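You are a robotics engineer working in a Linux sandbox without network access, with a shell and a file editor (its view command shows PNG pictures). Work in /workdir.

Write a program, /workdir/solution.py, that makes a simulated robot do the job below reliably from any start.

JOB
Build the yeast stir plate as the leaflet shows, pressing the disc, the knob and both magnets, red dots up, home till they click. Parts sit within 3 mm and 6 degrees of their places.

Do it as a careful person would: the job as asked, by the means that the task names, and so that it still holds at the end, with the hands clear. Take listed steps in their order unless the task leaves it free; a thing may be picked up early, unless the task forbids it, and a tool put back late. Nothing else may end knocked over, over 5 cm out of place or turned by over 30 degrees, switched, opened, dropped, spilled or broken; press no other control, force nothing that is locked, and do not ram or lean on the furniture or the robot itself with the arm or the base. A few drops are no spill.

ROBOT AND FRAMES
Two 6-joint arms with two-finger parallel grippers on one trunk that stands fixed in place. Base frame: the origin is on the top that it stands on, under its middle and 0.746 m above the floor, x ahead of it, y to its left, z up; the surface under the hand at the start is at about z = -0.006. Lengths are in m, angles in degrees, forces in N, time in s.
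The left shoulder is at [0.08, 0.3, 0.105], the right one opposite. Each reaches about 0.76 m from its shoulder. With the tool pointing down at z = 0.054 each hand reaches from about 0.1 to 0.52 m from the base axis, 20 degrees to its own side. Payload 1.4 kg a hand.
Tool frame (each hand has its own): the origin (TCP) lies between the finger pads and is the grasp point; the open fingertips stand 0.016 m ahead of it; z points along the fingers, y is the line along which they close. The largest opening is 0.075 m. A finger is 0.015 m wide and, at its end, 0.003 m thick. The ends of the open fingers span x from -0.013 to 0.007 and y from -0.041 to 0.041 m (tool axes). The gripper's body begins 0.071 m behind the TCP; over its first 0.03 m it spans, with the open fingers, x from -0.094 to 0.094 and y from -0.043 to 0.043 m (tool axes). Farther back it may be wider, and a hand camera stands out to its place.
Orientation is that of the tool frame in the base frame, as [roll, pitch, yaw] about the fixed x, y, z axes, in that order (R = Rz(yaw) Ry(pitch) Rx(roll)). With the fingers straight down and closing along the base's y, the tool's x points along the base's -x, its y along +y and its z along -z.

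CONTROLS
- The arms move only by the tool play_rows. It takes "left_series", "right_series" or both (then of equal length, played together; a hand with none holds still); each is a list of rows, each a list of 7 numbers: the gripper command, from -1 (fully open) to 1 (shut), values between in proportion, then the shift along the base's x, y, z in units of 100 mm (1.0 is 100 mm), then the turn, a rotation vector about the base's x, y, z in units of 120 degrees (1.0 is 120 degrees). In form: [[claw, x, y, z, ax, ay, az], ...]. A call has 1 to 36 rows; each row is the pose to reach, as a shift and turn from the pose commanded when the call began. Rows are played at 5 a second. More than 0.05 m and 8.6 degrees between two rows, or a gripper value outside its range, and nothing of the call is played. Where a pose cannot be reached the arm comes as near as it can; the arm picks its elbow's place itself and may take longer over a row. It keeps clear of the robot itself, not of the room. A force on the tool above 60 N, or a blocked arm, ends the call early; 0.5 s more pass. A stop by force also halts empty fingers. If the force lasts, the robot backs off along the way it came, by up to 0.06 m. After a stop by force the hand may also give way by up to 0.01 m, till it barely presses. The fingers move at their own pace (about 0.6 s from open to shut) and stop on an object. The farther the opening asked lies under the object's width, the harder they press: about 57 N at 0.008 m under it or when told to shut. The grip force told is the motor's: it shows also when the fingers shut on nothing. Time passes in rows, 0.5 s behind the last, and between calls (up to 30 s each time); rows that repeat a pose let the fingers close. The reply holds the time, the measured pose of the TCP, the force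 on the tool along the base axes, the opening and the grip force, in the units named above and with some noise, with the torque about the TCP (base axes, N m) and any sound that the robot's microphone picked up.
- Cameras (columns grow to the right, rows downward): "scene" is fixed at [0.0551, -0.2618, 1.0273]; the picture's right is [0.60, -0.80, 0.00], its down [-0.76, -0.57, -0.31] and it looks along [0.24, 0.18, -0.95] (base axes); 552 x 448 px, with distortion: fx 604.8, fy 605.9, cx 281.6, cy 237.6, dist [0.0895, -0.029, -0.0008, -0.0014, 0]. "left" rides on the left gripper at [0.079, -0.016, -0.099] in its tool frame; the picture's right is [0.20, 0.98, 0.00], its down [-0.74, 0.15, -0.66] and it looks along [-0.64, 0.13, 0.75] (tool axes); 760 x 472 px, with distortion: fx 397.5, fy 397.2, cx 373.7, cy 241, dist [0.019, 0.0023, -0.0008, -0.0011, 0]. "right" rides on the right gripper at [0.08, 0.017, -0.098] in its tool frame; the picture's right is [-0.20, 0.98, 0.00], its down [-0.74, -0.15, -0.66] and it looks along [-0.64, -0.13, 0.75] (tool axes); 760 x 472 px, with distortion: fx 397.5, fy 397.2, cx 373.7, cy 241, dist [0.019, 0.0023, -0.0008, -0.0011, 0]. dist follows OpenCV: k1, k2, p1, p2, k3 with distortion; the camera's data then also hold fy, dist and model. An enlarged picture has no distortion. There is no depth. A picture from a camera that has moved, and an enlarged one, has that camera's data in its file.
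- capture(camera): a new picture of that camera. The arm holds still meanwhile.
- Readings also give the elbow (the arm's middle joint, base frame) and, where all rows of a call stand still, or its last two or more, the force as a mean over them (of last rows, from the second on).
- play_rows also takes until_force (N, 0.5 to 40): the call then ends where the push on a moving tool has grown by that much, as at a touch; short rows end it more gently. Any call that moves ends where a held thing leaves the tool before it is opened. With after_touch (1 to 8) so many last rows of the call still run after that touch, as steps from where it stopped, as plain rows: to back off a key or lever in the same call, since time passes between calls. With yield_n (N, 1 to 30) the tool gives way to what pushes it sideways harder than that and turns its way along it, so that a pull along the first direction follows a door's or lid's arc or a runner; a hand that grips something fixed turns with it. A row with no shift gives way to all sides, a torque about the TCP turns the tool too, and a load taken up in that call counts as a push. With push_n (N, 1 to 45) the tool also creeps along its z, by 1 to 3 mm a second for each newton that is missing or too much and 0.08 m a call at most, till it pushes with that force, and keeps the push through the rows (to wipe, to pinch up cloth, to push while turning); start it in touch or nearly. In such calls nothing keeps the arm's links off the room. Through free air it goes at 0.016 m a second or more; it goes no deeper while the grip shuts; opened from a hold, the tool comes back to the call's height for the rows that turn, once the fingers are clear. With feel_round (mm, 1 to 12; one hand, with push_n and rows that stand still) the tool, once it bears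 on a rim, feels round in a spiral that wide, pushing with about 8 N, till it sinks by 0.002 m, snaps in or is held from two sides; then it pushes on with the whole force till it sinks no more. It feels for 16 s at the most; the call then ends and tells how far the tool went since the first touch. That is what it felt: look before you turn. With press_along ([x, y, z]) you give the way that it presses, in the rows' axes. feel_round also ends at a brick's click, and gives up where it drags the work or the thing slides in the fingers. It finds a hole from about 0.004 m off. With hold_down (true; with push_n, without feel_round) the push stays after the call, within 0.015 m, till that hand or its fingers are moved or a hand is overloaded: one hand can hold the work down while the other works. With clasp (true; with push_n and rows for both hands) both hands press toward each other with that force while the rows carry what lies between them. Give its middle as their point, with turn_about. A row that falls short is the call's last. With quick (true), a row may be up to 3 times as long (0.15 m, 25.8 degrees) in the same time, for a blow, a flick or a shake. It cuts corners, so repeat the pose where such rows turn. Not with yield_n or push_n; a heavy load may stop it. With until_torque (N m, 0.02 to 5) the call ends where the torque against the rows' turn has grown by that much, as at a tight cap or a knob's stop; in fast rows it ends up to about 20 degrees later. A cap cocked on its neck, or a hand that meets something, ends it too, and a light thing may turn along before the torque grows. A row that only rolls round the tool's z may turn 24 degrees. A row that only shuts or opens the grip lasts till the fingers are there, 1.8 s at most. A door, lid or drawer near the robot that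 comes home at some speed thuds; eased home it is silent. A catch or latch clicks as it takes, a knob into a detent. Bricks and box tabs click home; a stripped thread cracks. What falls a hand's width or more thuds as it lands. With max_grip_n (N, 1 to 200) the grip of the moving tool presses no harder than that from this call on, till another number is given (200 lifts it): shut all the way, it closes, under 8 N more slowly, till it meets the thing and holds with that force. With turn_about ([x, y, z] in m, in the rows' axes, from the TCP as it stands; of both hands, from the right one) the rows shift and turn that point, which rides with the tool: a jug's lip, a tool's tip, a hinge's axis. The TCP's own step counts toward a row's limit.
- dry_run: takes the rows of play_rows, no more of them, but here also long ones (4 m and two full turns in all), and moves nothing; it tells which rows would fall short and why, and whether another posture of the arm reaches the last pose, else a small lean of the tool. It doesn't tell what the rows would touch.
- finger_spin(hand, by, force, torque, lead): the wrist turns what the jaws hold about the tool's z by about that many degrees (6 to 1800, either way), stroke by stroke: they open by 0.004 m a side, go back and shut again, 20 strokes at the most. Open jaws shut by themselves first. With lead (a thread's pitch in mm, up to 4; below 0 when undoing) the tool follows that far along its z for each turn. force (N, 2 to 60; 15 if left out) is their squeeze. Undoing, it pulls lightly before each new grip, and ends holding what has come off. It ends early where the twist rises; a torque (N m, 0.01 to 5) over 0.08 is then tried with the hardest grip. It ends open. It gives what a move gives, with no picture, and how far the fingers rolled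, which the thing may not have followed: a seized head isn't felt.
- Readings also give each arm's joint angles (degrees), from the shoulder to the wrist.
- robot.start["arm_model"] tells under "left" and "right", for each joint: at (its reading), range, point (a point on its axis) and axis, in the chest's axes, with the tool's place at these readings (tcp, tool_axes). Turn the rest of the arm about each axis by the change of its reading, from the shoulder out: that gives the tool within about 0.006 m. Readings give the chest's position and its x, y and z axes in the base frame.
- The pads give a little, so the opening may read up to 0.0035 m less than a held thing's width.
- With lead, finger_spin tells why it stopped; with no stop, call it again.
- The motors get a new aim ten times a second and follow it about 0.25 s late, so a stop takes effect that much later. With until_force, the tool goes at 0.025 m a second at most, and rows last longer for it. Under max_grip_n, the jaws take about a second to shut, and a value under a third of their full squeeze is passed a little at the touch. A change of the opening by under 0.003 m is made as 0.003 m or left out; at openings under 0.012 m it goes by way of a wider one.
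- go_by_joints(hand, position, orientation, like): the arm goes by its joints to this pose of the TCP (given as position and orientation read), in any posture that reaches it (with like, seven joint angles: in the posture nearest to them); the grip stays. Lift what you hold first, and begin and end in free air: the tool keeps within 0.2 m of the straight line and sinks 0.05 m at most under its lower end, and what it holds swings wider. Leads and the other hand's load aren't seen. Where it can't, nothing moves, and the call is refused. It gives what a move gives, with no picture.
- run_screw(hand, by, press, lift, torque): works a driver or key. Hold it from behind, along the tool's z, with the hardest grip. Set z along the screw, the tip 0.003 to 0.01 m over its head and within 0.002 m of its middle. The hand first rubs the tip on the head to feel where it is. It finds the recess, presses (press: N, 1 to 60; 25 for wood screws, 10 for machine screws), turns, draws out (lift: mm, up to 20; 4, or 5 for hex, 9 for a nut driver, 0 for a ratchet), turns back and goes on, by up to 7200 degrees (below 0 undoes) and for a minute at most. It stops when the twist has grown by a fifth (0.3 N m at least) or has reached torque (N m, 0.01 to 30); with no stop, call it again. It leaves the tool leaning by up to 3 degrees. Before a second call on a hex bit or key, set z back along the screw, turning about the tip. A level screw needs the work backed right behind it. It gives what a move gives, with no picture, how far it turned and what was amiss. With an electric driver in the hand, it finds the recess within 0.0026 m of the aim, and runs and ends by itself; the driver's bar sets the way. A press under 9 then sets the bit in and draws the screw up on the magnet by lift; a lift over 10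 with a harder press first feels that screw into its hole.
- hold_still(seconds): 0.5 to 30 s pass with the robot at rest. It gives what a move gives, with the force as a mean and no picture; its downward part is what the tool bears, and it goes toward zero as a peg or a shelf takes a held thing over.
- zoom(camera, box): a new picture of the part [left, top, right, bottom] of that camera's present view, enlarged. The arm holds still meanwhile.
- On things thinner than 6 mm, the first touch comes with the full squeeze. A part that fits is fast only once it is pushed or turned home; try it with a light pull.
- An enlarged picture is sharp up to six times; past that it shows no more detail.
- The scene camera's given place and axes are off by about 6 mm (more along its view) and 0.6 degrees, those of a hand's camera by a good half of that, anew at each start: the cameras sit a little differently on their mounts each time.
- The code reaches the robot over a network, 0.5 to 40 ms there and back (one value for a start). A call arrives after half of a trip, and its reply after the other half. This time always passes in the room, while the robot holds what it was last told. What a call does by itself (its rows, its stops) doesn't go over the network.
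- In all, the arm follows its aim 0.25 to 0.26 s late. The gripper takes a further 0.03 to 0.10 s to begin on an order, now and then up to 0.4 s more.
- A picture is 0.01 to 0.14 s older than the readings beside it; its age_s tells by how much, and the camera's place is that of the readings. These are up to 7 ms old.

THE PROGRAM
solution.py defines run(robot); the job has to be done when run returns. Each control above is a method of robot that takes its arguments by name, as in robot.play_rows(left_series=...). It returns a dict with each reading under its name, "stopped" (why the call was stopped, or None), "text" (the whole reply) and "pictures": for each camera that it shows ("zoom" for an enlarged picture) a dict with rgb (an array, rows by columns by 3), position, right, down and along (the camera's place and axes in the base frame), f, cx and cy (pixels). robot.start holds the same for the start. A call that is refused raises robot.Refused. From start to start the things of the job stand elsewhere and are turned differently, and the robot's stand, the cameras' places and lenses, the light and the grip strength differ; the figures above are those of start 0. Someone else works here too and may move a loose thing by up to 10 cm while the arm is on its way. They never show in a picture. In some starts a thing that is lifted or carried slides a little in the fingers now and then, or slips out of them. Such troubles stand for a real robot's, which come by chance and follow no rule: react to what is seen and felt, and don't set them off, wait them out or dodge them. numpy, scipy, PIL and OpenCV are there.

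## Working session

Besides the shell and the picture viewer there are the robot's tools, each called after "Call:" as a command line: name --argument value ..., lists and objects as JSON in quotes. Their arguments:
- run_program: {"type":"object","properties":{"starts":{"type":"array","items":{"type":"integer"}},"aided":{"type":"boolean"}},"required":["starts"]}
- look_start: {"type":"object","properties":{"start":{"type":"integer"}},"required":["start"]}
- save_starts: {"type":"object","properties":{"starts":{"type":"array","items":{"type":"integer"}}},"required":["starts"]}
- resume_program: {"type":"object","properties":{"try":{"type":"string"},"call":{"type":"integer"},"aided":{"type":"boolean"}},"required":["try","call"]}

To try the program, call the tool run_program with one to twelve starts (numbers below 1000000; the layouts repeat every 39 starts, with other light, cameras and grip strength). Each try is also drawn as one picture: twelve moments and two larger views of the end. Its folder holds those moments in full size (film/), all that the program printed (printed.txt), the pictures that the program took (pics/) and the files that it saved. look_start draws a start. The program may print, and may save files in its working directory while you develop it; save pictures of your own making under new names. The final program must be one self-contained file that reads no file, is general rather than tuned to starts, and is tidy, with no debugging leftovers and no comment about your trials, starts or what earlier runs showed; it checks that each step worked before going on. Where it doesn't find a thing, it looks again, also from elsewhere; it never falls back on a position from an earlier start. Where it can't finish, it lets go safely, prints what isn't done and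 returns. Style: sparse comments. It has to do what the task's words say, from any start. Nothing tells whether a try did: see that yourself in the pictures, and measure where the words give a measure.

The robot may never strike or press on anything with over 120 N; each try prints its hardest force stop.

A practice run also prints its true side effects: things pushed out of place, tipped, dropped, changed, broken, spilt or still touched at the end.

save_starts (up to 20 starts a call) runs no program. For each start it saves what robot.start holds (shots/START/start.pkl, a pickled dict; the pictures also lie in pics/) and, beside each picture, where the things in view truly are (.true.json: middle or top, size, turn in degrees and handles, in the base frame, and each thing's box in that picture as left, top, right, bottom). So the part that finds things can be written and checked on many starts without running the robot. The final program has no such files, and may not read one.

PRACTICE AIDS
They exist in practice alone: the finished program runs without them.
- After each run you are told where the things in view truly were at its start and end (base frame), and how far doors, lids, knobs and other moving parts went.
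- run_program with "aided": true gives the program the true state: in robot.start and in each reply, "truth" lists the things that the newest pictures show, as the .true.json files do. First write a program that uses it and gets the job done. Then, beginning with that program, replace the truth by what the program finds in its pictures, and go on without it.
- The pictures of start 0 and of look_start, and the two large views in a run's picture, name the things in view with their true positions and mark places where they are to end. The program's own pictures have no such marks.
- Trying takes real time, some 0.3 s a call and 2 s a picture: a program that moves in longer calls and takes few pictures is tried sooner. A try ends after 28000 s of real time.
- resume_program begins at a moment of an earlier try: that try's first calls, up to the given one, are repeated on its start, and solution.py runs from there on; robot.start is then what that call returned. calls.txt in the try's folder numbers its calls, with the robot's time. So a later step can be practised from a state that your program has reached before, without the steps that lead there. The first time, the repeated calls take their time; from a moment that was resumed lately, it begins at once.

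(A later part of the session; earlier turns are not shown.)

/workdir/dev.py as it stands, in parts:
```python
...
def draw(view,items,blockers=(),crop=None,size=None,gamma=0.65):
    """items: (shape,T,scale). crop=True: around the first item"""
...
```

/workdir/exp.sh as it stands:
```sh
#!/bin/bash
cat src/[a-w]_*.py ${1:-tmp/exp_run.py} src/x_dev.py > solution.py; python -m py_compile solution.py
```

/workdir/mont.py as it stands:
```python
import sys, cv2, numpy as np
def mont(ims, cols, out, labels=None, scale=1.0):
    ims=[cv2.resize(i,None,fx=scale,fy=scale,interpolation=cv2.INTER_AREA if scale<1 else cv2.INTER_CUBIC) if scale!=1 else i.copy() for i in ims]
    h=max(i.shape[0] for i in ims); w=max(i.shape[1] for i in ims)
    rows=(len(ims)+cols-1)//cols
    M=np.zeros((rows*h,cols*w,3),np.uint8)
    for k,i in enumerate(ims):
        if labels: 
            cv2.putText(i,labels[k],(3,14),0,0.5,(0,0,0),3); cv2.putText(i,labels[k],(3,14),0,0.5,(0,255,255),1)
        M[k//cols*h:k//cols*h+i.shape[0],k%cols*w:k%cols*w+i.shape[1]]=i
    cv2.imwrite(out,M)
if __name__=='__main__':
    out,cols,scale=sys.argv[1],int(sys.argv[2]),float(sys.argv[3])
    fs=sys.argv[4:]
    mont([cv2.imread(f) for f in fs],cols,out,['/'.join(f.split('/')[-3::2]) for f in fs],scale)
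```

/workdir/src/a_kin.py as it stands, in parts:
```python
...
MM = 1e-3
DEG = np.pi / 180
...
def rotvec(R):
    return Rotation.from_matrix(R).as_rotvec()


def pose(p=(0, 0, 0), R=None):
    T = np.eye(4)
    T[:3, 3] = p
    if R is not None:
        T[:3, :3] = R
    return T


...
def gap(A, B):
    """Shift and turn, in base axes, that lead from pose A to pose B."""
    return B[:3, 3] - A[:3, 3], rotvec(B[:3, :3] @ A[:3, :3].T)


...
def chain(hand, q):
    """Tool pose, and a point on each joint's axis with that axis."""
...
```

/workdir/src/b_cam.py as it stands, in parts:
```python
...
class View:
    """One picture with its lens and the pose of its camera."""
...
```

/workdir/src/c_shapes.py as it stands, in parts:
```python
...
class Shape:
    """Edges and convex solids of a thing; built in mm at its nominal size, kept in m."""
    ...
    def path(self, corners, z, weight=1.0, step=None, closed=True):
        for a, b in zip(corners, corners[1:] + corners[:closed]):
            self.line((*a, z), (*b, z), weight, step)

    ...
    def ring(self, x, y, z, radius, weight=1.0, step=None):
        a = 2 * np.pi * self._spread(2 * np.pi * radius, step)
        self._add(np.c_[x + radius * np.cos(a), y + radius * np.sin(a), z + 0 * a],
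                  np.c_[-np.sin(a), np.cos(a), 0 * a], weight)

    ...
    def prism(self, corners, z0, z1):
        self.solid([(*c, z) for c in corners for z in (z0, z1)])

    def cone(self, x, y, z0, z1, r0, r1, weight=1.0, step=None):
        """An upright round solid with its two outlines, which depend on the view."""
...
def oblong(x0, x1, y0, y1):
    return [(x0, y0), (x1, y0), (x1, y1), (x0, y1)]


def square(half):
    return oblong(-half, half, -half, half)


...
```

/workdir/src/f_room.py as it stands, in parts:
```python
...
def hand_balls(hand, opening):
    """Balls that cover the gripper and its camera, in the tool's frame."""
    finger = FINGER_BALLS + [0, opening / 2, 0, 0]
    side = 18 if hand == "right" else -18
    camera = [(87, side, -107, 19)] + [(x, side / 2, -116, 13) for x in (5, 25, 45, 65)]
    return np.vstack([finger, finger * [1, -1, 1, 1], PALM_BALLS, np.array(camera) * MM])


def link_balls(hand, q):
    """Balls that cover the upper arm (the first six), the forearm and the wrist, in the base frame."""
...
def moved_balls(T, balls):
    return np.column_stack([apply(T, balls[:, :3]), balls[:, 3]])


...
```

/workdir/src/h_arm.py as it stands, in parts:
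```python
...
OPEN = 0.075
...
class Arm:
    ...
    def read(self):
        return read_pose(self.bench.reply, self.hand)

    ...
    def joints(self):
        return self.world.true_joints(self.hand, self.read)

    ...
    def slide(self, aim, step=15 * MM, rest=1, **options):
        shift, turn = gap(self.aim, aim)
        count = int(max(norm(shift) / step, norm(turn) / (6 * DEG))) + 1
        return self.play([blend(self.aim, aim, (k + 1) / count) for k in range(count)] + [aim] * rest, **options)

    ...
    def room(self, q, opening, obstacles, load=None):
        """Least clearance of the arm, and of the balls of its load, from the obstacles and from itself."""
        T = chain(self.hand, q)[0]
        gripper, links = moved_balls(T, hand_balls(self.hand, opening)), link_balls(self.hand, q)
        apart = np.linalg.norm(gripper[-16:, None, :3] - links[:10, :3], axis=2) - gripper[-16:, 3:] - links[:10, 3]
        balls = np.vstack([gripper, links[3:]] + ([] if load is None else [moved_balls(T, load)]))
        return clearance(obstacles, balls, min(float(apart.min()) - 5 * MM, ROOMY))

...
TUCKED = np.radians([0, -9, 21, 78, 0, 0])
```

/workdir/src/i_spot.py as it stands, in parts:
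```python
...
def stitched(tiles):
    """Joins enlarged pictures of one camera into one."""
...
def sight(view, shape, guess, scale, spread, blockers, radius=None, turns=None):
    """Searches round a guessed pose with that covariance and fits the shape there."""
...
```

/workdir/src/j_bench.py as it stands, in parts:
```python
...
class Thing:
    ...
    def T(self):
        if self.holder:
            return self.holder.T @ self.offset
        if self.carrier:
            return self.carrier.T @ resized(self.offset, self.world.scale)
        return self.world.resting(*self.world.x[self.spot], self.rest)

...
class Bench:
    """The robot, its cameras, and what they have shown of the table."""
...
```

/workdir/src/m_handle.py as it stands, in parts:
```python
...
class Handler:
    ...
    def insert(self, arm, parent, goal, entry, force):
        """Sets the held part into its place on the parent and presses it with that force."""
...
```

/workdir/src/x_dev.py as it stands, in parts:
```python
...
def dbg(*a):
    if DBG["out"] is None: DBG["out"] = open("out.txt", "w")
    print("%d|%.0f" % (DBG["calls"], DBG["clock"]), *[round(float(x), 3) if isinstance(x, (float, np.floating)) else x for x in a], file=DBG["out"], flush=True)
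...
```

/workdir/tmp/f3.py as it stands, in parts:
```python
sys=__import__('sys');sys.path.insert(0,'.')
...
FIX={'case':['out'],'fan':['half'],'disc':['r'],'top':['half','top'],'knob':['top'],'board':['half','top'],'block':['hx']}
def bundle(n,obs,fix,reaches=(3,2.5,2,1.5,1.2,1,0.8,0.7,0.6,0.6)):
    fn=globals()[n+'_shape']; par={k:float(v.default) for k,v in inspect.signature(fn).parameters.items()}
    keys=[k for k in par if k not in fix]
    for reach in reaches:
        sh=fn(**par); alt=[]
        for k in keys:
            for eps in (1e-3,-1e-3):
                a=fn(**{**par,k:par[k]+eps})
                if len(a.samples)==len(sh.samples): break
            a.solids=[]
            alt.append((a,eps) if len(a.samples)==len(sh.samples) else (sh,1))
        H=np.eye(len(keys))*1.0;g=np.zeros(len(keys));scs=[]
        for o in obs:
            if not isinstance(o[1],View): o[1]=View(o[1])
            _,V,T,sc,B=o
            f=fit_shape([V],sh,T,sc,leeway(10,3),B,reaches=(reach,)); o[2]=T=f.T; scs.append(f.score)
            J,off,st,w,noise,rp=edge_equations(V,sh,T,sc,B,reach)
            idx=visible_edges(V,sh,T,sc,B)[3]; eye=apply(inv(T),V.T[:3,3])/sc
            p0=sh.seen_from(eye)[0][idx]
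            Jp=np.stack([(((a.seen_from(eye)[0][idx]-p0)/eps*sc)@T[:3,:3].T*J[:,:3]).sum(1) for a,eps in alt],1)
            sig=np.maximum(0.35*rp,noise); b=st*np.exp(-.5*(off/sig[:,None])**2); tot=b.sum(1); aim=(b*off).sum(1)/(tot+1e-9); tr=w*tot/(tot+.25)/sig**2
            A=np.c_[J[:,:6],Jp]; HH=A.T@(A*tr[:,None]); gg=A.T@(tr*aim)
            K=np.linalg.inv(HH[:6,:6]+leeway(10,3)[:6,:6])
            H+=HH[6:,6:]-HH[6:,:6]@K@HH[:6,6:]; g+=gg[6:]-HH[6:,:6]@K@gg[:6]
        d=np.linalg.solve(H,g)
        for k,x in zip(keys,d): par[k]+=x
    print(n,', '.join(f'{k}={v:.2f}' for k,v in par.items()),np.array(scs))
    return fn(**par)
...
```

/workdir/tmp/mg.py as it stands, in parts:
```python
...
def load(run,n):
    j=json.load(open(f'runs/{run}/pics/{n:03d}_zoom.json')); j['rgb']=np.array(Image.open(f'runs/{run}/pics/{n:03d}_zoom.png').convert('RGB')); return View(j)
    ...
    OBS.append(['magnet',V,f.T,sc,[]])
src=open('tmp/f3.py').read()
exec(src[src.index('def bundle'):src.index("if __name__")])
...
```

View /workdir/tmp/m2.jpg

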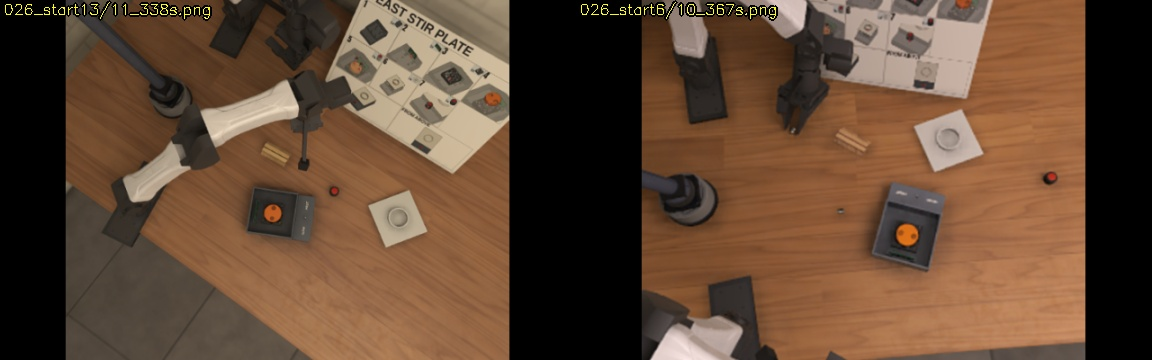

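View /workdir/tmp/m.jpg

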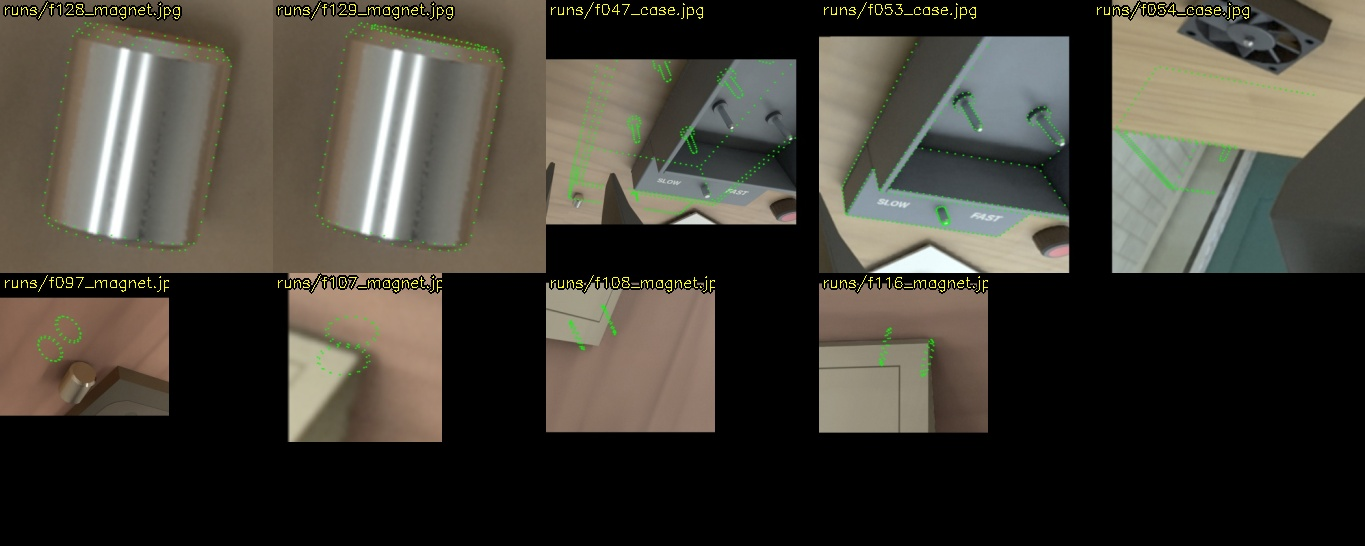

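```bash
cd /workdir && cat > tmp/exp_run.py <<'E'
def run(robot):
    B=Bench(robot);a=B.arms[0]
    a.slide(chain(a.hand, [a.joints[0], *TUCKED[1:]])[0], 35 * MM)
    for q1,q2 in ((-20,20),(-30,20),(-30,30),(-40,25),(-40,35),(-50,30),(-50,40),(-60,45)):
        o=[]
        for q3 in (70,84):
          for roll in (0,90,-90):
            q=np.radians([0,q1,q2,q3,0,roll]);T=chain(a.hand,q)[0]
            aims=[chain(a.hand,TUCKED+t*(q-TUCKED))[0] for t in np.linspace(0,1,15)]
            rows=[[-1,*(s*10).tolist(),*(t/(120*DEG)).tolist()] for s,t in (gap(a.aim,x) for x in aims)]
            r=robot.dry_run(left_series=rows)['text']
            b=np.vstack([moved_balls(T,hand_balls(a.hand,OPEN)),link_balls(a.hand,q)])
            o.append('%s r%d z%d room%d'%('BAD' if 'short' in r and 'would' in r else 'ok',(b[:,0]+b[:,3]).max()/MM-60,T[2,3]/MM,a.room(q,OPEN,B.stand)/MM))
        dbg(q1,q2,o)
    dbg(r[:300])
E
./exp.sh; cat > tmp/ft.py <<'E'
import sys;sys.path.insert(0,'.')
from dev import *
import json
from PIL import Image
def mosaic(run):
    fs=sorted(glob.glob(f'runs/{run}/pics/*_zoom.png'))[:9]
    return View(stitched([{**json.load(open(f[:-3]+'json')),'rgb':np.array(Image.open(f).convert('RGB'))} for f in fs]))
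if __name__=='__main__':
    ims=[]
    for r in ('023_start0','026_start13','026_start2'):
        V=mosaic(r)
        for p in ((0.06,0.25),(0,0),(0.06,-0.25)):
            s=Shape(6);s.prism(square(80),0,1)
            if p[0]: s.path(oblong(-40,40,-102+50*np.sign(p[1]),102+50*np.sign(p[1])),12)
            else: s.ring(0,0,12,55)
            ims.append(draw(V,[(s,pose((*p,0)),1)],crop=1.0,size=330))
    mont(ims,3,'tmp/a.png')
E
export OMP_NUM_THREADS=1 OPENBLAS_NUM_THREADS=1; python tmp/ft.py
```

```text
(no output)
```

Call:
run_program --starts '[0]' --aided true

```text
start 0: the program ran to its end; ended at 2 s after 49 calls; force stops 0; side effects: none; picture: runs/027_start0/film.png
truly, at the start (base frame, m): stir plate case middle [0.297, -0.174, 0.019], turned -79.0 degrees; speed board middle [0.218, 0.037, 0.018], turned -109.0 degrees; fan middle [0.259, -0.06, 0.006], turned -34.0 degrees; stir plate top middle [0.401, -0.325, 0.004], turned -22.0 degrees; magnet disc middle [0.35, 0.171, 0.0], turned 162.0 degrees; magnet middle [0.419, -0.136, 0.0], turned 3.0 degrees; magnet middle [0.368, -0.002, 0.0], turned -71.0 degrees; speed knob middle [0.372, -0.46, 0.004], turned 28.0 degrees; leaflet middle [0.576, -0.078, 0.118], turned -86.0 degrees; dried wort tub middle [0.578, 0.565, 0.064], turned -83.0 degrees; slotted block middle [0.218, 0.037, 0.002], turned -109.0 degrees
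truly, at the end (base frame, m): stir plate case middle [0.297, -0.174, 0.019], turned -79.0 degrees; speed board middle [0.218, 0.037, 0.018], turned -109.0 degrees; fan middle [0.259, -0.06, 0.006], turned -34.0 degrees; stir plate top middle [0.401, -0.325, 0.004], turned -22.0 degrees; magnet disc middle [0.35, 0.171, 0.0], turned 162.0 degrees; magnet middle [0.419, -0.136, 0.0], turned 3.0 degrees; magnet middle [0.368, -0.002, 0.0], turned -71.0 degrees; speed knob middle [0.372, -0.46, 0.004], turned 28.0 degrees; leaflet middle [0.576, -0.078, 0.118], turned -86.0 degrees; slotted block middle [0.218, 0.037, 0.002], turned -109.0 degrees; dried wort tub middle [0.578, 0.565, 0.064], turned -83.0 degrees
```

View /workdir/tmp/a.png

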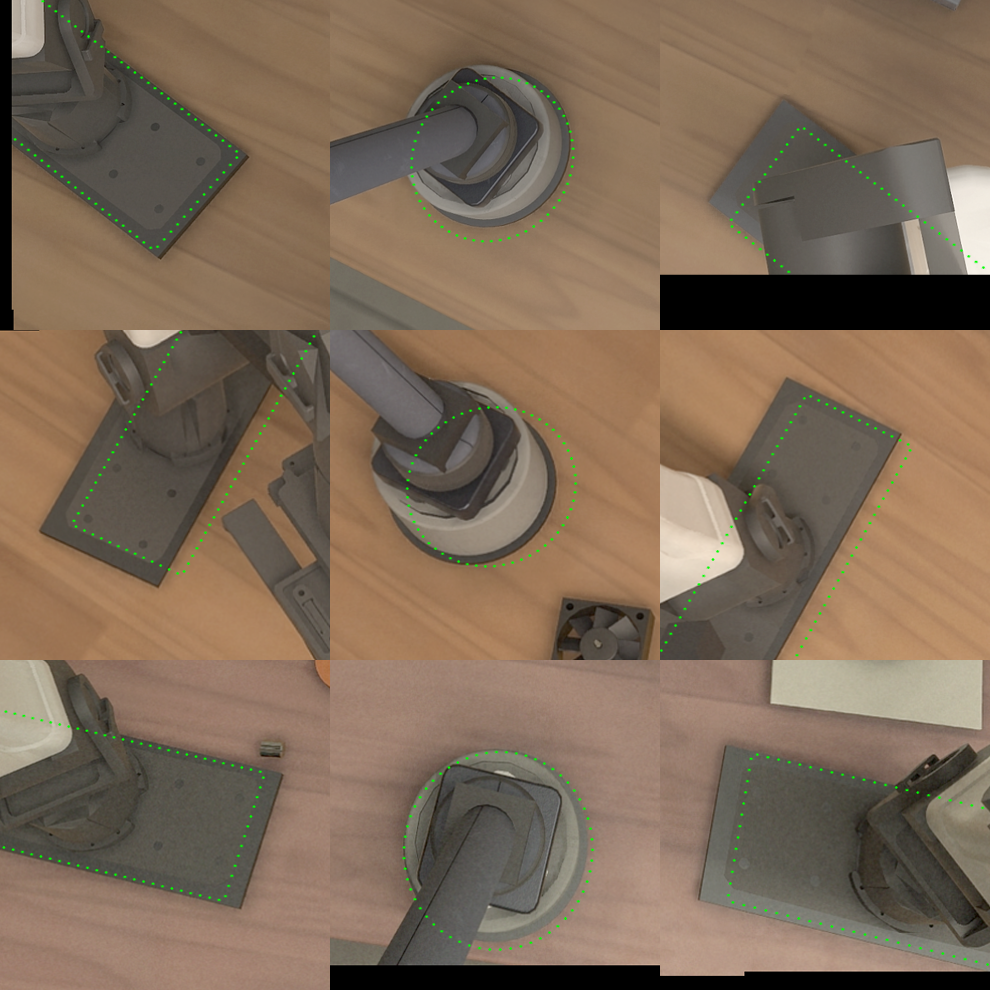

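```bash
cd /workdir && cut -d' ' -f2- runs/027_start0/out.txt | cut -c1-220; cat > tmp/ft2.py <<'E'
import sys;sys.path.insert(0,'.');sys.path.insert(0,'tmp')
from ft import *
import inspect
def stand_shape(hx=45,hy=110,cx=60,cy=300,r=52,px=0,pz=0):
    s=Shape(5)
    for a in (-1,1):
        plate=oblong(cx-hx,cx+hx,a*(cy-hy),a*(cy+hy))
        s.prism(plate,-3,0); s.path(plate,0)
        s.cone(60,a*300,0,130,40,60,0)
    s.ring(px,0,pz,r,step=3); s.cone(0,0,0,30,47,47,0); s.cone(0,0,30,600,22,22,0)
    return s
OBS=[]
for r in sorted(glob.glob('runs/02[346]_start*')):
    V=mosaic(r[5:]); sp=np.diag([(12*MM)**2]*3+[(0.6*DEG)**2]*3)
    f=sight(V,stand_shape(),np.eye(4),1,sp,[]); OBS.append(['stand',V,f.T,1,[]])
src=open('tmp/f3.py').read()
exec(src[src.index('def bundle'):src.index("if __name__")])
sh=bundle('stand',OBS,['cx','cy'],(3,2,2,1.5,1,1))
for o in OBS: print(o[2][:3,3]/MM,rotvec(o[2][:3,:3])/DEG)
mont([draw(o[1],[(sh,o[2],o[3])],o[4],crop=0.7,size=600) for o in OBS[:2]],2,'tmp/a.png')
E
export OMP_NUM_THREADS=1 OPENBLAS_NUM_THREADS=1; python tmp/ft2.py
```

```text
-20 20 ['ok r287 z172 room30', 'ok r306 z187 room30', 'ok r306 z187 room30', 'ok r272 z169 room29', 'ok r272 z174 room30', 'ok r272 z174 room30']
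-30 20 ['ok r259 z205 room30', 'ok r281 z227 room30', 'ok r281 z227 room30', 'ok r227 z192 room29', 'ok r238 z204 room30', 'ok r238 z204 room30']
-30 30 ['ok r245 z152 room28', 'ok r264 z167 room30', 'ok r264 z167 room30', 'ok r230 z150 room7', 'ok r230 z154 room21', 'ok r230 z154 room21']
-40 25 ['ok r225 z206 room19', 'ok r251 z231 room19', 'ok r251 z231 room19', 'ok r187 z188 room19', 'ok r206 z204 room19', 'ok r206 z204 room19']
-40 35 ['ok r216 z151 room14', 'ok r235 z170 room19', 'ok r235 z170 room19', 'ok r192 z144 room-5', 'ok r193 z152 room3', 'ok r193 z152 room3']
-50 30 ['ok r192 z202 room0', 'ok r223 z230 room0', 'ok r223 z230 room0', 'ok r157 z179 room0', 'ok r176 z198 room0', 'ok r176 z198 room0']
-50 40 ['ok r189 z146 room-2', 'ok r211 z168 room0', 'ok r211 z168 room0', 'BAD r157 z133 room-18', 'ok r168 z145 room-12', 'ok r168 z145 room-12']
-60 45 ['BAD r166 z136 room-19', 'ok r192 z161 room4', 'ok r192 z161 room4', 'BAD r128 z118 room-30', 'BAD r147 z134 room-28', 'BAD r147 z134 room-28']
left hand would fall short: row 15 (row 15: the arm would meet the robot's body; short by 0.004 m and 7.0 degrees; no clear posture reaches the last pose from here)
END cpu 0.159
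stand hx=44.82, hy=110.08, cx=60.00, cy=300.00, r=51.95, px=0.23, pz=3.60 [0.65 0.64 0.61 0.68 0.7  0.7  0.75 0.75 0.78 0.59 0.71]
[  4.04  16.9  -22.35] [ 0.62 -1.48  0.73]
[-14.29  -2.92  -1.82] [-1.19 -0.93  0.2 ]
[-12.45   7.35 -10.61] [3.97 1.76 0.48]
[-7.05 -5.4   4.25] [0.04 3.2  0.03]
[ 8.92  8.75 16.09] [ 0.75 -0.05 -0.1 ]
[-1.37  0.36 -6.48] [0.34 5.38 0.19]
[ -2.17   8.62 -22.77] [-1.82 -2.37 -0.21]
[-16.62  -3.24   3.45] [-0.19 -1.65 -0.04]
[14.06  5.43  9.6 ] [-0.95  0.76 -0.3 ]
[ 2.67  0.08 -1.26] [-0.18 -0.15 -0.16]
[ 6.3   0.26 -4.98] [ 3.1   5.53 -0.49]
```

```bash
cd /workdir && ls && wc -l src/*.py && cat build.sh
```

```text
__pycache__
build.sh
dev.py
ds.py
ed.py
exp.sh
m.sh
mont.py
o.sh
pics
r.sh
runs
s.sh
shots
solution.py
src
start0
tmp
tr.py
   150 src/a_kin.py
    42 src/b_cam.py
   266 src/c_shapes.py
   161 src/d_fit.py
   136 src/e_world.py
   107 src/f_room.py
    63 src/g_leaflet.py
   179 src/h_arm.py
   181 src/i_spot.py
   340 src/j_bench.py
   287 src/k_plan.py
   121 src/l_look.py
   207 src/m_handle.py
    99 src/n_job.py
    81 src/x_dev.py
    62 src/x_exp.py
  2482 total
#!/bin/bash
# build.sh dev|final
cd /workdir
if [ "$1" = final ]; then cat src/[a-w]_*.py | grep -v '#D$' > solution.py; else cat src/[a-w]_*.py src/x_dev.py > solution.py; fi
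python -m py_compile solution.py && wc -l solution.py
```

```bash
cd /workdir && cat src/a_kin.py src/b_cam.py src/e_world.py src/f_room.py
```

```text
import copy
import itertools
import re
import time
from collections import namedtuple

import cv2
import numpy as np
from scipy import ndimage, optimize
from scipy.spatial import ConvexHull
from scipy.spatial.transform import Rotation

MM = 1e-3
DEG = np.pi / 180
EX, EY, EZ = np.eye(3)
HANDS = ("left", "right")


# ---------------------------------------------------------------- geometry

def unit(v):
    v = np.asarray(v, float)
    return v / np.maximum(np.linalg.norm(v, axis=-1, keepdims=True), 1e-12)


def norm(v):
    return float(np.linalg.norm(v))


def rot(vector):
    return cv2.Rodrigues(np.asarray(vector, float).reshape(3, 1))[0]


def rotvec(R):
    return Rotation.from_matrix(R).as_rotvec()


def pose(p=(0, 0, 0), R=None):
    T = np.eye(4)
    T[:3, 3] = p
    if R is not None:
        T[:3, :3] = R
    return T


def spin(angle, axis=EZ):
    return pose(R=rot(axis * angle))


def flat_pose(x, y, z, yaw):
    return pose((x, y, z), rot(EZ * yaw))


def inv(T):
    return pose(-T[:3, :3].T @ T[:3, 3], T[:3, :3].T)


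def apply(T, points):
    return np.asarray(points, float) @ T[:3, :3].T + T[:3, 3]


def shifted(T, shift):
    return pose(T[:3, 3] + shift, T[:3, :3])


def yaw_of(T):
    return np.arctan2(T[1, 0], T[0, 0])


def wrap(angle, period=2 * np.pi):
    return (angle + period / 2) % period - period / 2


def angle_between(a, b):
    return float(np.arccos(np.clip(unit(a) @ unit(b), -1, 1)))


def gap(A, B):
    """Shift and turn, in base axes, that lead from pose A to pose B."""
    return B[:3, 3] - A[:3, 3], rotvec(B[:3, :3] @ A[:3, :3].T)


def blend(A, B, t):
    shift, turn = gap(A, B)
    return pose(A[:3, 3] + t * shift, rot(t * turn) @ A[:3, :3])


# -------------------------------------------------------------- kinematics

ARM_BASE = {"left": np.array([0.06, 0.3, 0.105]), "right": np.array([0.06, -0.3, 0.105])}
SHOULDER, UPPER_ARM, WRIST_LINK = 0.02, 0.264, 0.074
FOREARM, FOREARM_BEND = np.hypot(0.245, 0.06), np.arctan2(0.06, 0.245)
WRIST_TO_TCP = np.array([0.044, 0, 0.1663])
TOOL_AT_ZERO = np.array([[0, 0, 1], [0, 1, 0], [-1, 0, 0.]])
JOINT_LOW = np.radians([-148, -88, -74, -88, -88, -118])
JOINT_HIGH = np.radians([148, 118, 85, 88, 88, 118])


def joints_from_reading(hand, angles):
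    q = np.radians(np.array(angles)[[0, 1, 3, 4, 5, 6]] - [0, 0, 90, 0, 90, 0])
    return q * [-1, 1, 1, 1, -1, -1] if hand == "left" else q


def read_pose(reply, hand):
    return pose(reply[hand + "_position"],
                Rotation.from_euler("xyz", reply[hand + "_orientation"], degrees=True).as_matrix())


def chain(hand, q):
    """Tool pose, and a point on each joint's axis with that axis."""
    R1 = rot(EZ * q[0])
    out, side = R1[:, 0], R1[:, 1]
    shoulder = ARM_BASE[hand] + SHOULDER * out
    elbow = shoulder + UPPER_ARM * (np.sin(q[1]) * out + np.cos(q[1]) * EZ)
    slope = q[1] + q[2] - FOREARM_BEND
    knuckle = elbow + FOREARM * (np.cos(slope) * out - np.sin(slope) * EZ)
    R4 = R1 @ rot(EY * (q[1] + q[2] + q[3]))
    wrist = knuckle + WRIST_LINK * R4[:, 0]
    R = R4 @ rot(-EZ * q[4]) @ rot(EX * q[5]) @ TOOL_AT_ZERO
    points = np.array([ARM_BASE[hand], shoulder, elbow, knuckle, wrist, wrist])
    axes = np.array([EZ, side, side, side, -R4[:, 2], R[:, 2]])
    return pose(wrist + R @ WRIST_TO_TCP, R), points, axes


def solve_joints(hand, T, stretch=False):
    """Elbow-up joint angles for a tool pose, or None out of reach."""
    R = T[:3, :3]
    w = T[:3, 3] - R @ WRIST_TO_TCP - ARM_BASE[hand]
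    q0 = np.arctan2(w[1], w[0])
    M = rot(-EZ * q0) @ R @ TOOL_AT_ZERO.T
    pitch = np.arctan2(-M[2, 0], M[0, 0])
    r = np.hypot(w[0], w[1]) - SHOULDER - WRIST_LINK * np.cos(pitch)
    z = w[2] + WRIST_LINK * np.sin(pitch)
    d = min(np.hypot(r, z), UPPER_ARM + FOREARM - 1e-6 * stretch)
    if not 0.05 < d < UPPER_ARM + FOREARM:
        return None
    q1 = np.arctan2(r, z) - np.arccos((UPPER_ARM ** 2 + d * d - FOREARM ** 2) / (2 * UPPER_ARM * d))
    inner = np.arccos((UPPER_ARM ** 2 + FOREARM ** 2 - d * d) / (2 * UPPER_ARM * FOREARM))
    q2 = np.pi / 2 - inner + FOREARM_BEND
    return np.array([q0, q1, q2, wrap(pitch - q1 - q2), -np.arcsin(np.clip(M[1, 0], -1, 1)),
                     np.arctan2(-M[1, 2], M[1, 1])])


def joint_margin(q):
    return -1.0 if q is None else float(np.minimum(q - JOINT_LOW, JOINT_HIGH - q).min())


def pointing_down(yaw, tilt=0.0):
    """Tool axes with the fingers down; a tilt above 0 swings them away from the camera's side."""
    return rot(EZ * yaw) @ np.diag([-1.0, 1, -1]) @ rot(-EY * tilt)


# ----------------------------------------------------------------- cameras

class View:
    """One picture with its lens and the pose of its camera."""

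    def __init__(self, picture):
        self.rgb = np.ascontiguousarray(picture["rgb"], dtype=np.uint8)
        self.size = np.array(self.rgb.shape[1::-1])
        self.focal = np.array([picture["f"], picture.get("fy", picture["f"])], float)
        self.centre = np.array([picture["cx"], picture["cy"]], float) - 0.5
        self.dist = np.array(picture.get("dist", np.zeros(5)), float)
        u, _, vt = np.linalg.svd(np.column_stack([picture["right"], picture["down"], picture["along"]]))
        self.T = pose(picture["position"], u @ vt)

    def pixels(self, local):
        z = np.maximum(local[..., 2], 1e-3)
        x, y = np.clip(local[..., 0] / z, -1.6, 1.6), np.clip(local[..., 1] / z, -1.6, 1.6)
        k1, k2, p1, p2, k3 = self.dist
        r2 = x * x + y * y
        gain = 1 + r2 * (k1 + r2 * (k2 + r2 * k3))
        u = x * gain + 2 * p1 * x * y + p2 * (r2 + 2 * x * x)
        v = y * gain + p1 * (r2 + 2 * y * y) + 2 * p2 * x * y
        return np.stack([u, v], -1) * self.focal + self.centre

    def project(self, points):
        return self.pixels(apply(inv(self.T), points))

    def local_rays(self, uv):
        uv = np.asarray(uv, float)
        ray = np.concatenate([(uv - self.centre) / self.focal, np.ones(uv.shape[:-1] + (1,))], -1)
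        for _ in range(4 if self.dist.any() else 0):
            ray[..., :2] -= (self.pixels(ray) - uv) / self.focal
        return ray

    def on_plane(self, uv, z):
        ray = self.local_rays(uv) @ self.T[:3, :3].T
        return self.T[:3, 3] + ray * ((z - self.T[2, 3]) / np.minimum(ray[..., 2:], -1e-3))

    def inside(self, uv, margin=0):
        return ((uv >= margin) & (uv <= self.size - 1 - margin)).all(-1)


# ------------------------------------------------- calibration of the room

def cross_matrix(v):
    return np.array([[0, -v[2], v[1]], [v[2], 0, -v[0]], [-v[1], v[0], 0]])


class World:
    """Least squares over all sightings: size of the kit, table height, errors of cameras and joints, places."""

    SCENE = slice(2, 8)
    JOINTS = {"left": slice(8, 14), "right": slice(26, 32)}
    SAG = {"left": slice(14, 20), "right": slice(32, 38)}
    MOUNT = {"left": slice(20, 26), "right": slice(38, 44)}
    PLAY = np.radians([0.12, 0.1, 0.1, 0.2, 0.2, 0.2])

    def __init__(self, start):
        arm = [*np.radians([1.5, 1.5, 1.5, 3, 3, 3]), *np.radians([0.1, 2, 2, 5, 5, 0.1]),
               *[3 * MM] * 3, *[0.35 * DEG] * 3]
        self.doubt = np.array([0.06, 7 * MM, *[8 * MM] * 3, *[0.6 * DEG] * 3, *arm, *arm])
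        self.usual = np.zeros(len(self.doubt))
        self.usual[:2] = 1, -0.005
        self.x = self.usual.copy()
        self.spread = np.diag(self.doubt ** 2)
        self.sightings = []
        self.given_mount = {h: inv(read_pose(start, h)) @ View(start["pictures"][h]).T for h in HANDS}

    @property
    def scale(self):
        return self.x[0]

    @property
    def table(self):
        return self.x[1]

    def mount(self, hand):
        given, error = self.given_mount[hand], self.x[self.MOUNT[hand]]
        return pose(given[:3, 3] + error[:3], rot(error[3:]) @ given[:3, :3])

    @staticmethod
    def levers(hand, q):
        _, points, axes = chain(hand, q)
        return (np.cross(EZ, points[5] + 0.05 * axes[5] - points) * axes).sum(1)

    def joint_error(self, hand, q):
        return self.x[self.JOINTS[hand]] + self.x[self.SAG[hand]] * self.levers(hand, q)

    def true_joints(self, hand, read):
        q = solve_joints(hand, read, stretch=True)
        return q + self.joint_error(hand, q)

    def camera(self, source, given):
        if source == "scene":
            error = self.x[self.SCENE]
            return pose(given[:3, 3] + error[:3], rot(error[3:]) @ given[:3, :3])
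        q = self.true_joints(source, given @ inv(self.given_mount[source]))
        return chain(source, q)[0] @ self.mount(source)

    def view(self, source, picture):
        view = View(picture)
        view.source, view.given = source, view.T
        view.T = self.camera(source, view.given)
        return view

    def new_spot(self, x, y, yaw, shift=50, turn=30):
        """A new place on the table, known so far within so many mm and degrees."""
        self.x, self.usual = np.append(self.x, [x, y, yaw]), np.append(self.usual, [x, y, yaw])
        self.doubt = np.append(self.doubt, [shift * MM, shift * MM, turn * DEG])
        self.spread = np.pad(self.spread, (0, 3))
        self.spread[-3:, -3:] = np.diag(self.doubt[-3:] ** 2)
        return slice(len(self.x) - 3, len(self.x))

    def resting(self, x, y, yaw, rest):
        """Pose of a thing on the table; rest tells how it lies there, at its nominal size."""
        return flat_pose(x, y, self.table, yaw) @ pose(rest[:3, 3] * self.scale, rest[:3, :3])

    def note(self, view, fit, spot=None, rest=None, depth_doubt=0.004):
        """Adds a sighting of a thing on its spot or, with no spot, of the camera's own fingers."""
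        spread = np.linalg.inv((fit.information + leeway(100, 60))[:6, :6])
        ray = fit.T[:3, 3] - view.T[:3, 3]
        spread += np.diag([(0.3 * MM) ** 2] * 3 + [(0.2 * DEG) ** 2] * 3)
        spread[:3, :3] += np.outer(ray, ray) * depth_doubt ** 2
        seen = inv(view.T) @ fit.T
        seen[:3, 3] /= fit.scale
        self.sightings.append((view.source, view.given, seen, spread, spot, rest))

    def equations(self, source, given, seen, spread, spot, rest):
        J = np.zeros((6, len(self.x)))
        camera = self.camera(source, given)
        T = camera @ pose(seen[:3, 3] * (self.scale if spot else 1), seen[:3, :3])
        ray = T[:3, 3] - camera[:3, 3]
        swing = np.block([[np.eye(3), -cross_matrix(ray)], [np.zeros((3, 3)), np.eye(3)]])
        if source == "scene":
            J[:, self.SCENE] = swing
        else:
            q = self.true_joints(source, given @ inv(self.given_mount[source]))
            tool, points, axes = chain(source, q)
            J[:, self.MOUNT[source]] = swing @ np.kron(np.eye(2), tool[:3, :3])
            if not spot:
                return J, np.concatenate(gap(tool, T)), spread
            joints = np.vstack([np.cross(axes, T[:3, 3] - points).T, axes.T])
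            J[:, self.JOINTS[source]] = joints
            J[:, self.SAG[source]] = joints * self.levers(source, q)
            spread = spread + (joints * self.PLAY ** 2) @ joints.T
        model = self.resting(*self.x[spot], rest)
        offset = model[:3, 3] - [*self.x[spot][:2], self.table]
        J[:3, 0], J[2, 1] = ray - offset, -1
        J[:, spot] = -np.column_stack([[*EX, 0, 0, 0], [*EY, 0, 0, 0], [*np.cross(EZ, offset), *EZ]])
        return J, np.concatenate(gap(model, T)), spread

    def expected_spread(self, view, spot, rest):
        """Covariance of the pose at which this view should show a thing."""
        seen = inv(view.T) @ self.resting(*self.x[spot], rest)
        seen[:3, 3] /= self.scale
        floor = np.diag([(0.5 * MM) ** 2] * 3 + [(0.2 * DEG) ** 2] * 3)
        J, _, play = self.equations(view.source, view.given, seen, floor, spot, rest)
        return J @ self.spread @ J.T + play

    def solve(self, rounds=3):
        """Returns how badly the sightings disagree, as a sum of squares that levels off for outliers."""
        for k in range(rounds):
            H, g = np.diag(self.doubt ** -2.0), (self.usual - self.x) / self.doubt ** 2
            strain = g @ (self.usual - self.x)
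            for sighting in self.sightings:
                J, misfit, spread = self.equations(*sighting)
                weight = np.linalg.inv(spread)
                squares = misfit @ weight @ misfit
                strain += 25 * np.log1p(squares / 25)
                if k or sighting is not self.sightings[-1]:
                    weight /= 1 + squares / 25
                H += J.T @ weight @ J
                g -= J.T @ weight @ misfit
            self.spread = np.linalg.inv(H)
            self.x = self.x + self.spread @ g
        return strain


# --------------------------------------------------------------- clearance

ROOMY = 30 * MM
FINGER_SECTIONS = np.array([(16.4, -6, 2.5), (10, -13, 4), (-2, -25, 7), (-17, -42, 16), (-24, -50, 20), (-40, -88, 27)])


def box_corners(x0, x1, y0, y1, z0, z1):
    return np.array([(x, y, z) for x in (x0, x1) for y in (y0, y1) for z in (z0, z1)], float)


def post_corners(x, y, radius, top):
    a = np.arange(10) * np.pi / 5
    return np.array([(x + radius * np.cos(b), y + radius * np.sin(b), z) for b in a for z in (-0.02, top)])


def finger_balls():
    """Balls (x, y, z, radius) over one finger's skin, with y from its inner face."""
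    balls = []
    for z in (16.4, 13.5, 10.5, 7.5, 4.5, 1.5, -2, -5.5, -9, -13, -17, -21, -25, -30, -35, -40):
        back, thick = (np.interp(-z, -FINGER_SECTIONS[:, 0], FINGER_SECTIONS[:, k]) for k in (1, 2))
        radius = (16.4 - z) / 20
        for x in np.linspace(back, 7, 5):
            balls.append((x, thick * (0.5 if x == back else 1), z, radius))
        balls += [(back, 0, z, radius), (7, 0, z, radius)]
    return np.array(balls) * MM


FINGER_BALLS = finger_balls()
PALM_BALLS = np.array([(x, y, -58, 22) for x in (-74, -42, -10) for y in (-30, 0, 30)]
                      + [(-44, 0, z, 36) for z in (-95, -130)]) * MM


def hand_balls(hand, opening):
    """Balls that cover the gripper and its camera, in the tool's frame."""
    finger = FINGER_BALLS + [0, opening / 2, 0, 0]
    side = 18 if hand == "right" else -18
    camera = [(87, side, -107, 19)] + [(x, side / 2, -116, 13) for x in (5, 25, 45, 65)]
    return np.vstack([finger, finger * [1, -1, 1, 1], PALM_BALLS, np.array(camera) * MM])


def link_balls(hand, q):
    """Balls that cover the upper arm (the first six), the forearm and the wrist, in the base frame."""
    _, (_, shoulder, elbow, knuckle, wrist, _), axes = chain(hand, q)
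    crook = elbow + 0.06 * rot(-axes[2] * (np.pi / 2 - FOREARM_BEND)) @ unit(knuckle - elbow)
    balls = [(*(shoulder + t * (elbow - shoulder)), 0.042) for t in np.linspace(0, 1, 6)]
    balls += [(*(crook + t * (knuckle - crook)), 0.045) for t in np.linspace(0, 1, 6)]
    return np.array(balls + [(*wrist, 0.04), (*(wrist - 0.05 * axes[4]), 0.04)])


def moved_balls(T, balls):
    return np.column_stack([apply(T, balls[:, :3]), balls[:, 3]])


def hand_hulls(T, opening):
    """Corners of convex pieces round the fingers and the palm, to tell what they hide."""
    hulls = [box_corners(-90, 9, -50, 50, -90, -42) * MM]
    for a in (-1, 1):
        for sections in (FINGER_SECTIONS[:3], FINGER_SECTIONS[2:5], FINGER_SECTIONS[4:]):
            hulls.append([(x * MM, a * (opening / 2 + y * MM), z * MM) for z, back, thick in sections
                          for x, y in ((back, 0), (7, 0), (7, thick), (back / 2, thick))])
        hulls.append(box_corners(-0.088, 0.008, a * opening / 2, a * (opening / 2 + 0.03), -0.075, -0.04))
    return [apply(T, corners) for corners in hulls]


def arm_hulls(hand, q, opening):
    """Corners of convex pieces round a whole arm."""
    T = chain(hand, q)[0]
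    links, gripper = link_balls(hand, q), moved_balls(T, hand_balls(hand, opening))
    spikes = np.vstack([np.eye(3), -np.eye(3), unit(box_corners(-1, 1, -1, 1, -1, 1))]) * 1.15
    groups = [links[[0, 5]], links[[5, 6]], links[[6, 11]], links[11:], gripper[-7:-5], gripper[-5:]]
    return [(g[:, None, :3] + g[:, None, 3:] * spikes).reshape(-1, 3) for g in groups] \
        + [np.vstack([gripper[:-16, :3], apply(T, box_corners(-0.092, 0.008, -0.065, 0.065, -0.08, -0.04))])]


class Obstacle:
    """Convex solids to keep a margin from."""

    def __init__(self, corners, margin, solids=None):
        self.solids = solids or [hull_planes(corners)]
        self.planes = np.concatenate(self.solids)
        self.first = np.cumsum([0] + [len(s) for s in self.solids[:-1]])
        self.corners, self.margin = corners, margin
        self.middle, self.half = (corners.max(0) + corners.min(0)) / 2, np.ptp(corners, axis=0) / 2

    def clearance(self, balls, least=ROOMY):
        near = balls[(np.abs(balls[:, :3] - self.middle) - self.half).max(1) - balls[:, 3] < least + self.margin]
        if not len(near):
            return least
        heights = np.maximum.reduceat(near[:, :3] @ self.planes[:, :3].T + self.planes[:, 3], self.first, axis=1)
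        return min(float((heights.min(1) - near[:, 3]).min()) - self.margin, least)


def clearance(obstacles, balls, least=ROOMY):
    for obstacle in obstacles:
        least = obstacle.clearance(balls, least)
    return least


def stand_obstacles():
    """The arms' feet and the foot of the camera's pole."""
    obstacles = [Obstacle(post_corners(0, 0, 0.055, 0.1), 5 * MM), Obstacle(post_corners(0, 0, 0.05, 0.6), 10 * MM)]
    for x, y, _ in ARM_BASE.values():
        obstacles.append(Obstacle(box_corners(x - 0.04, x + 0.04, y - 0.102, y + 0.102, -0.02, 0.012), 3 * MM))
        obstacles.append(Obstacle(post_corners(x, y, 0.05, 0.15), 15 * MM))
    return obstacles
```

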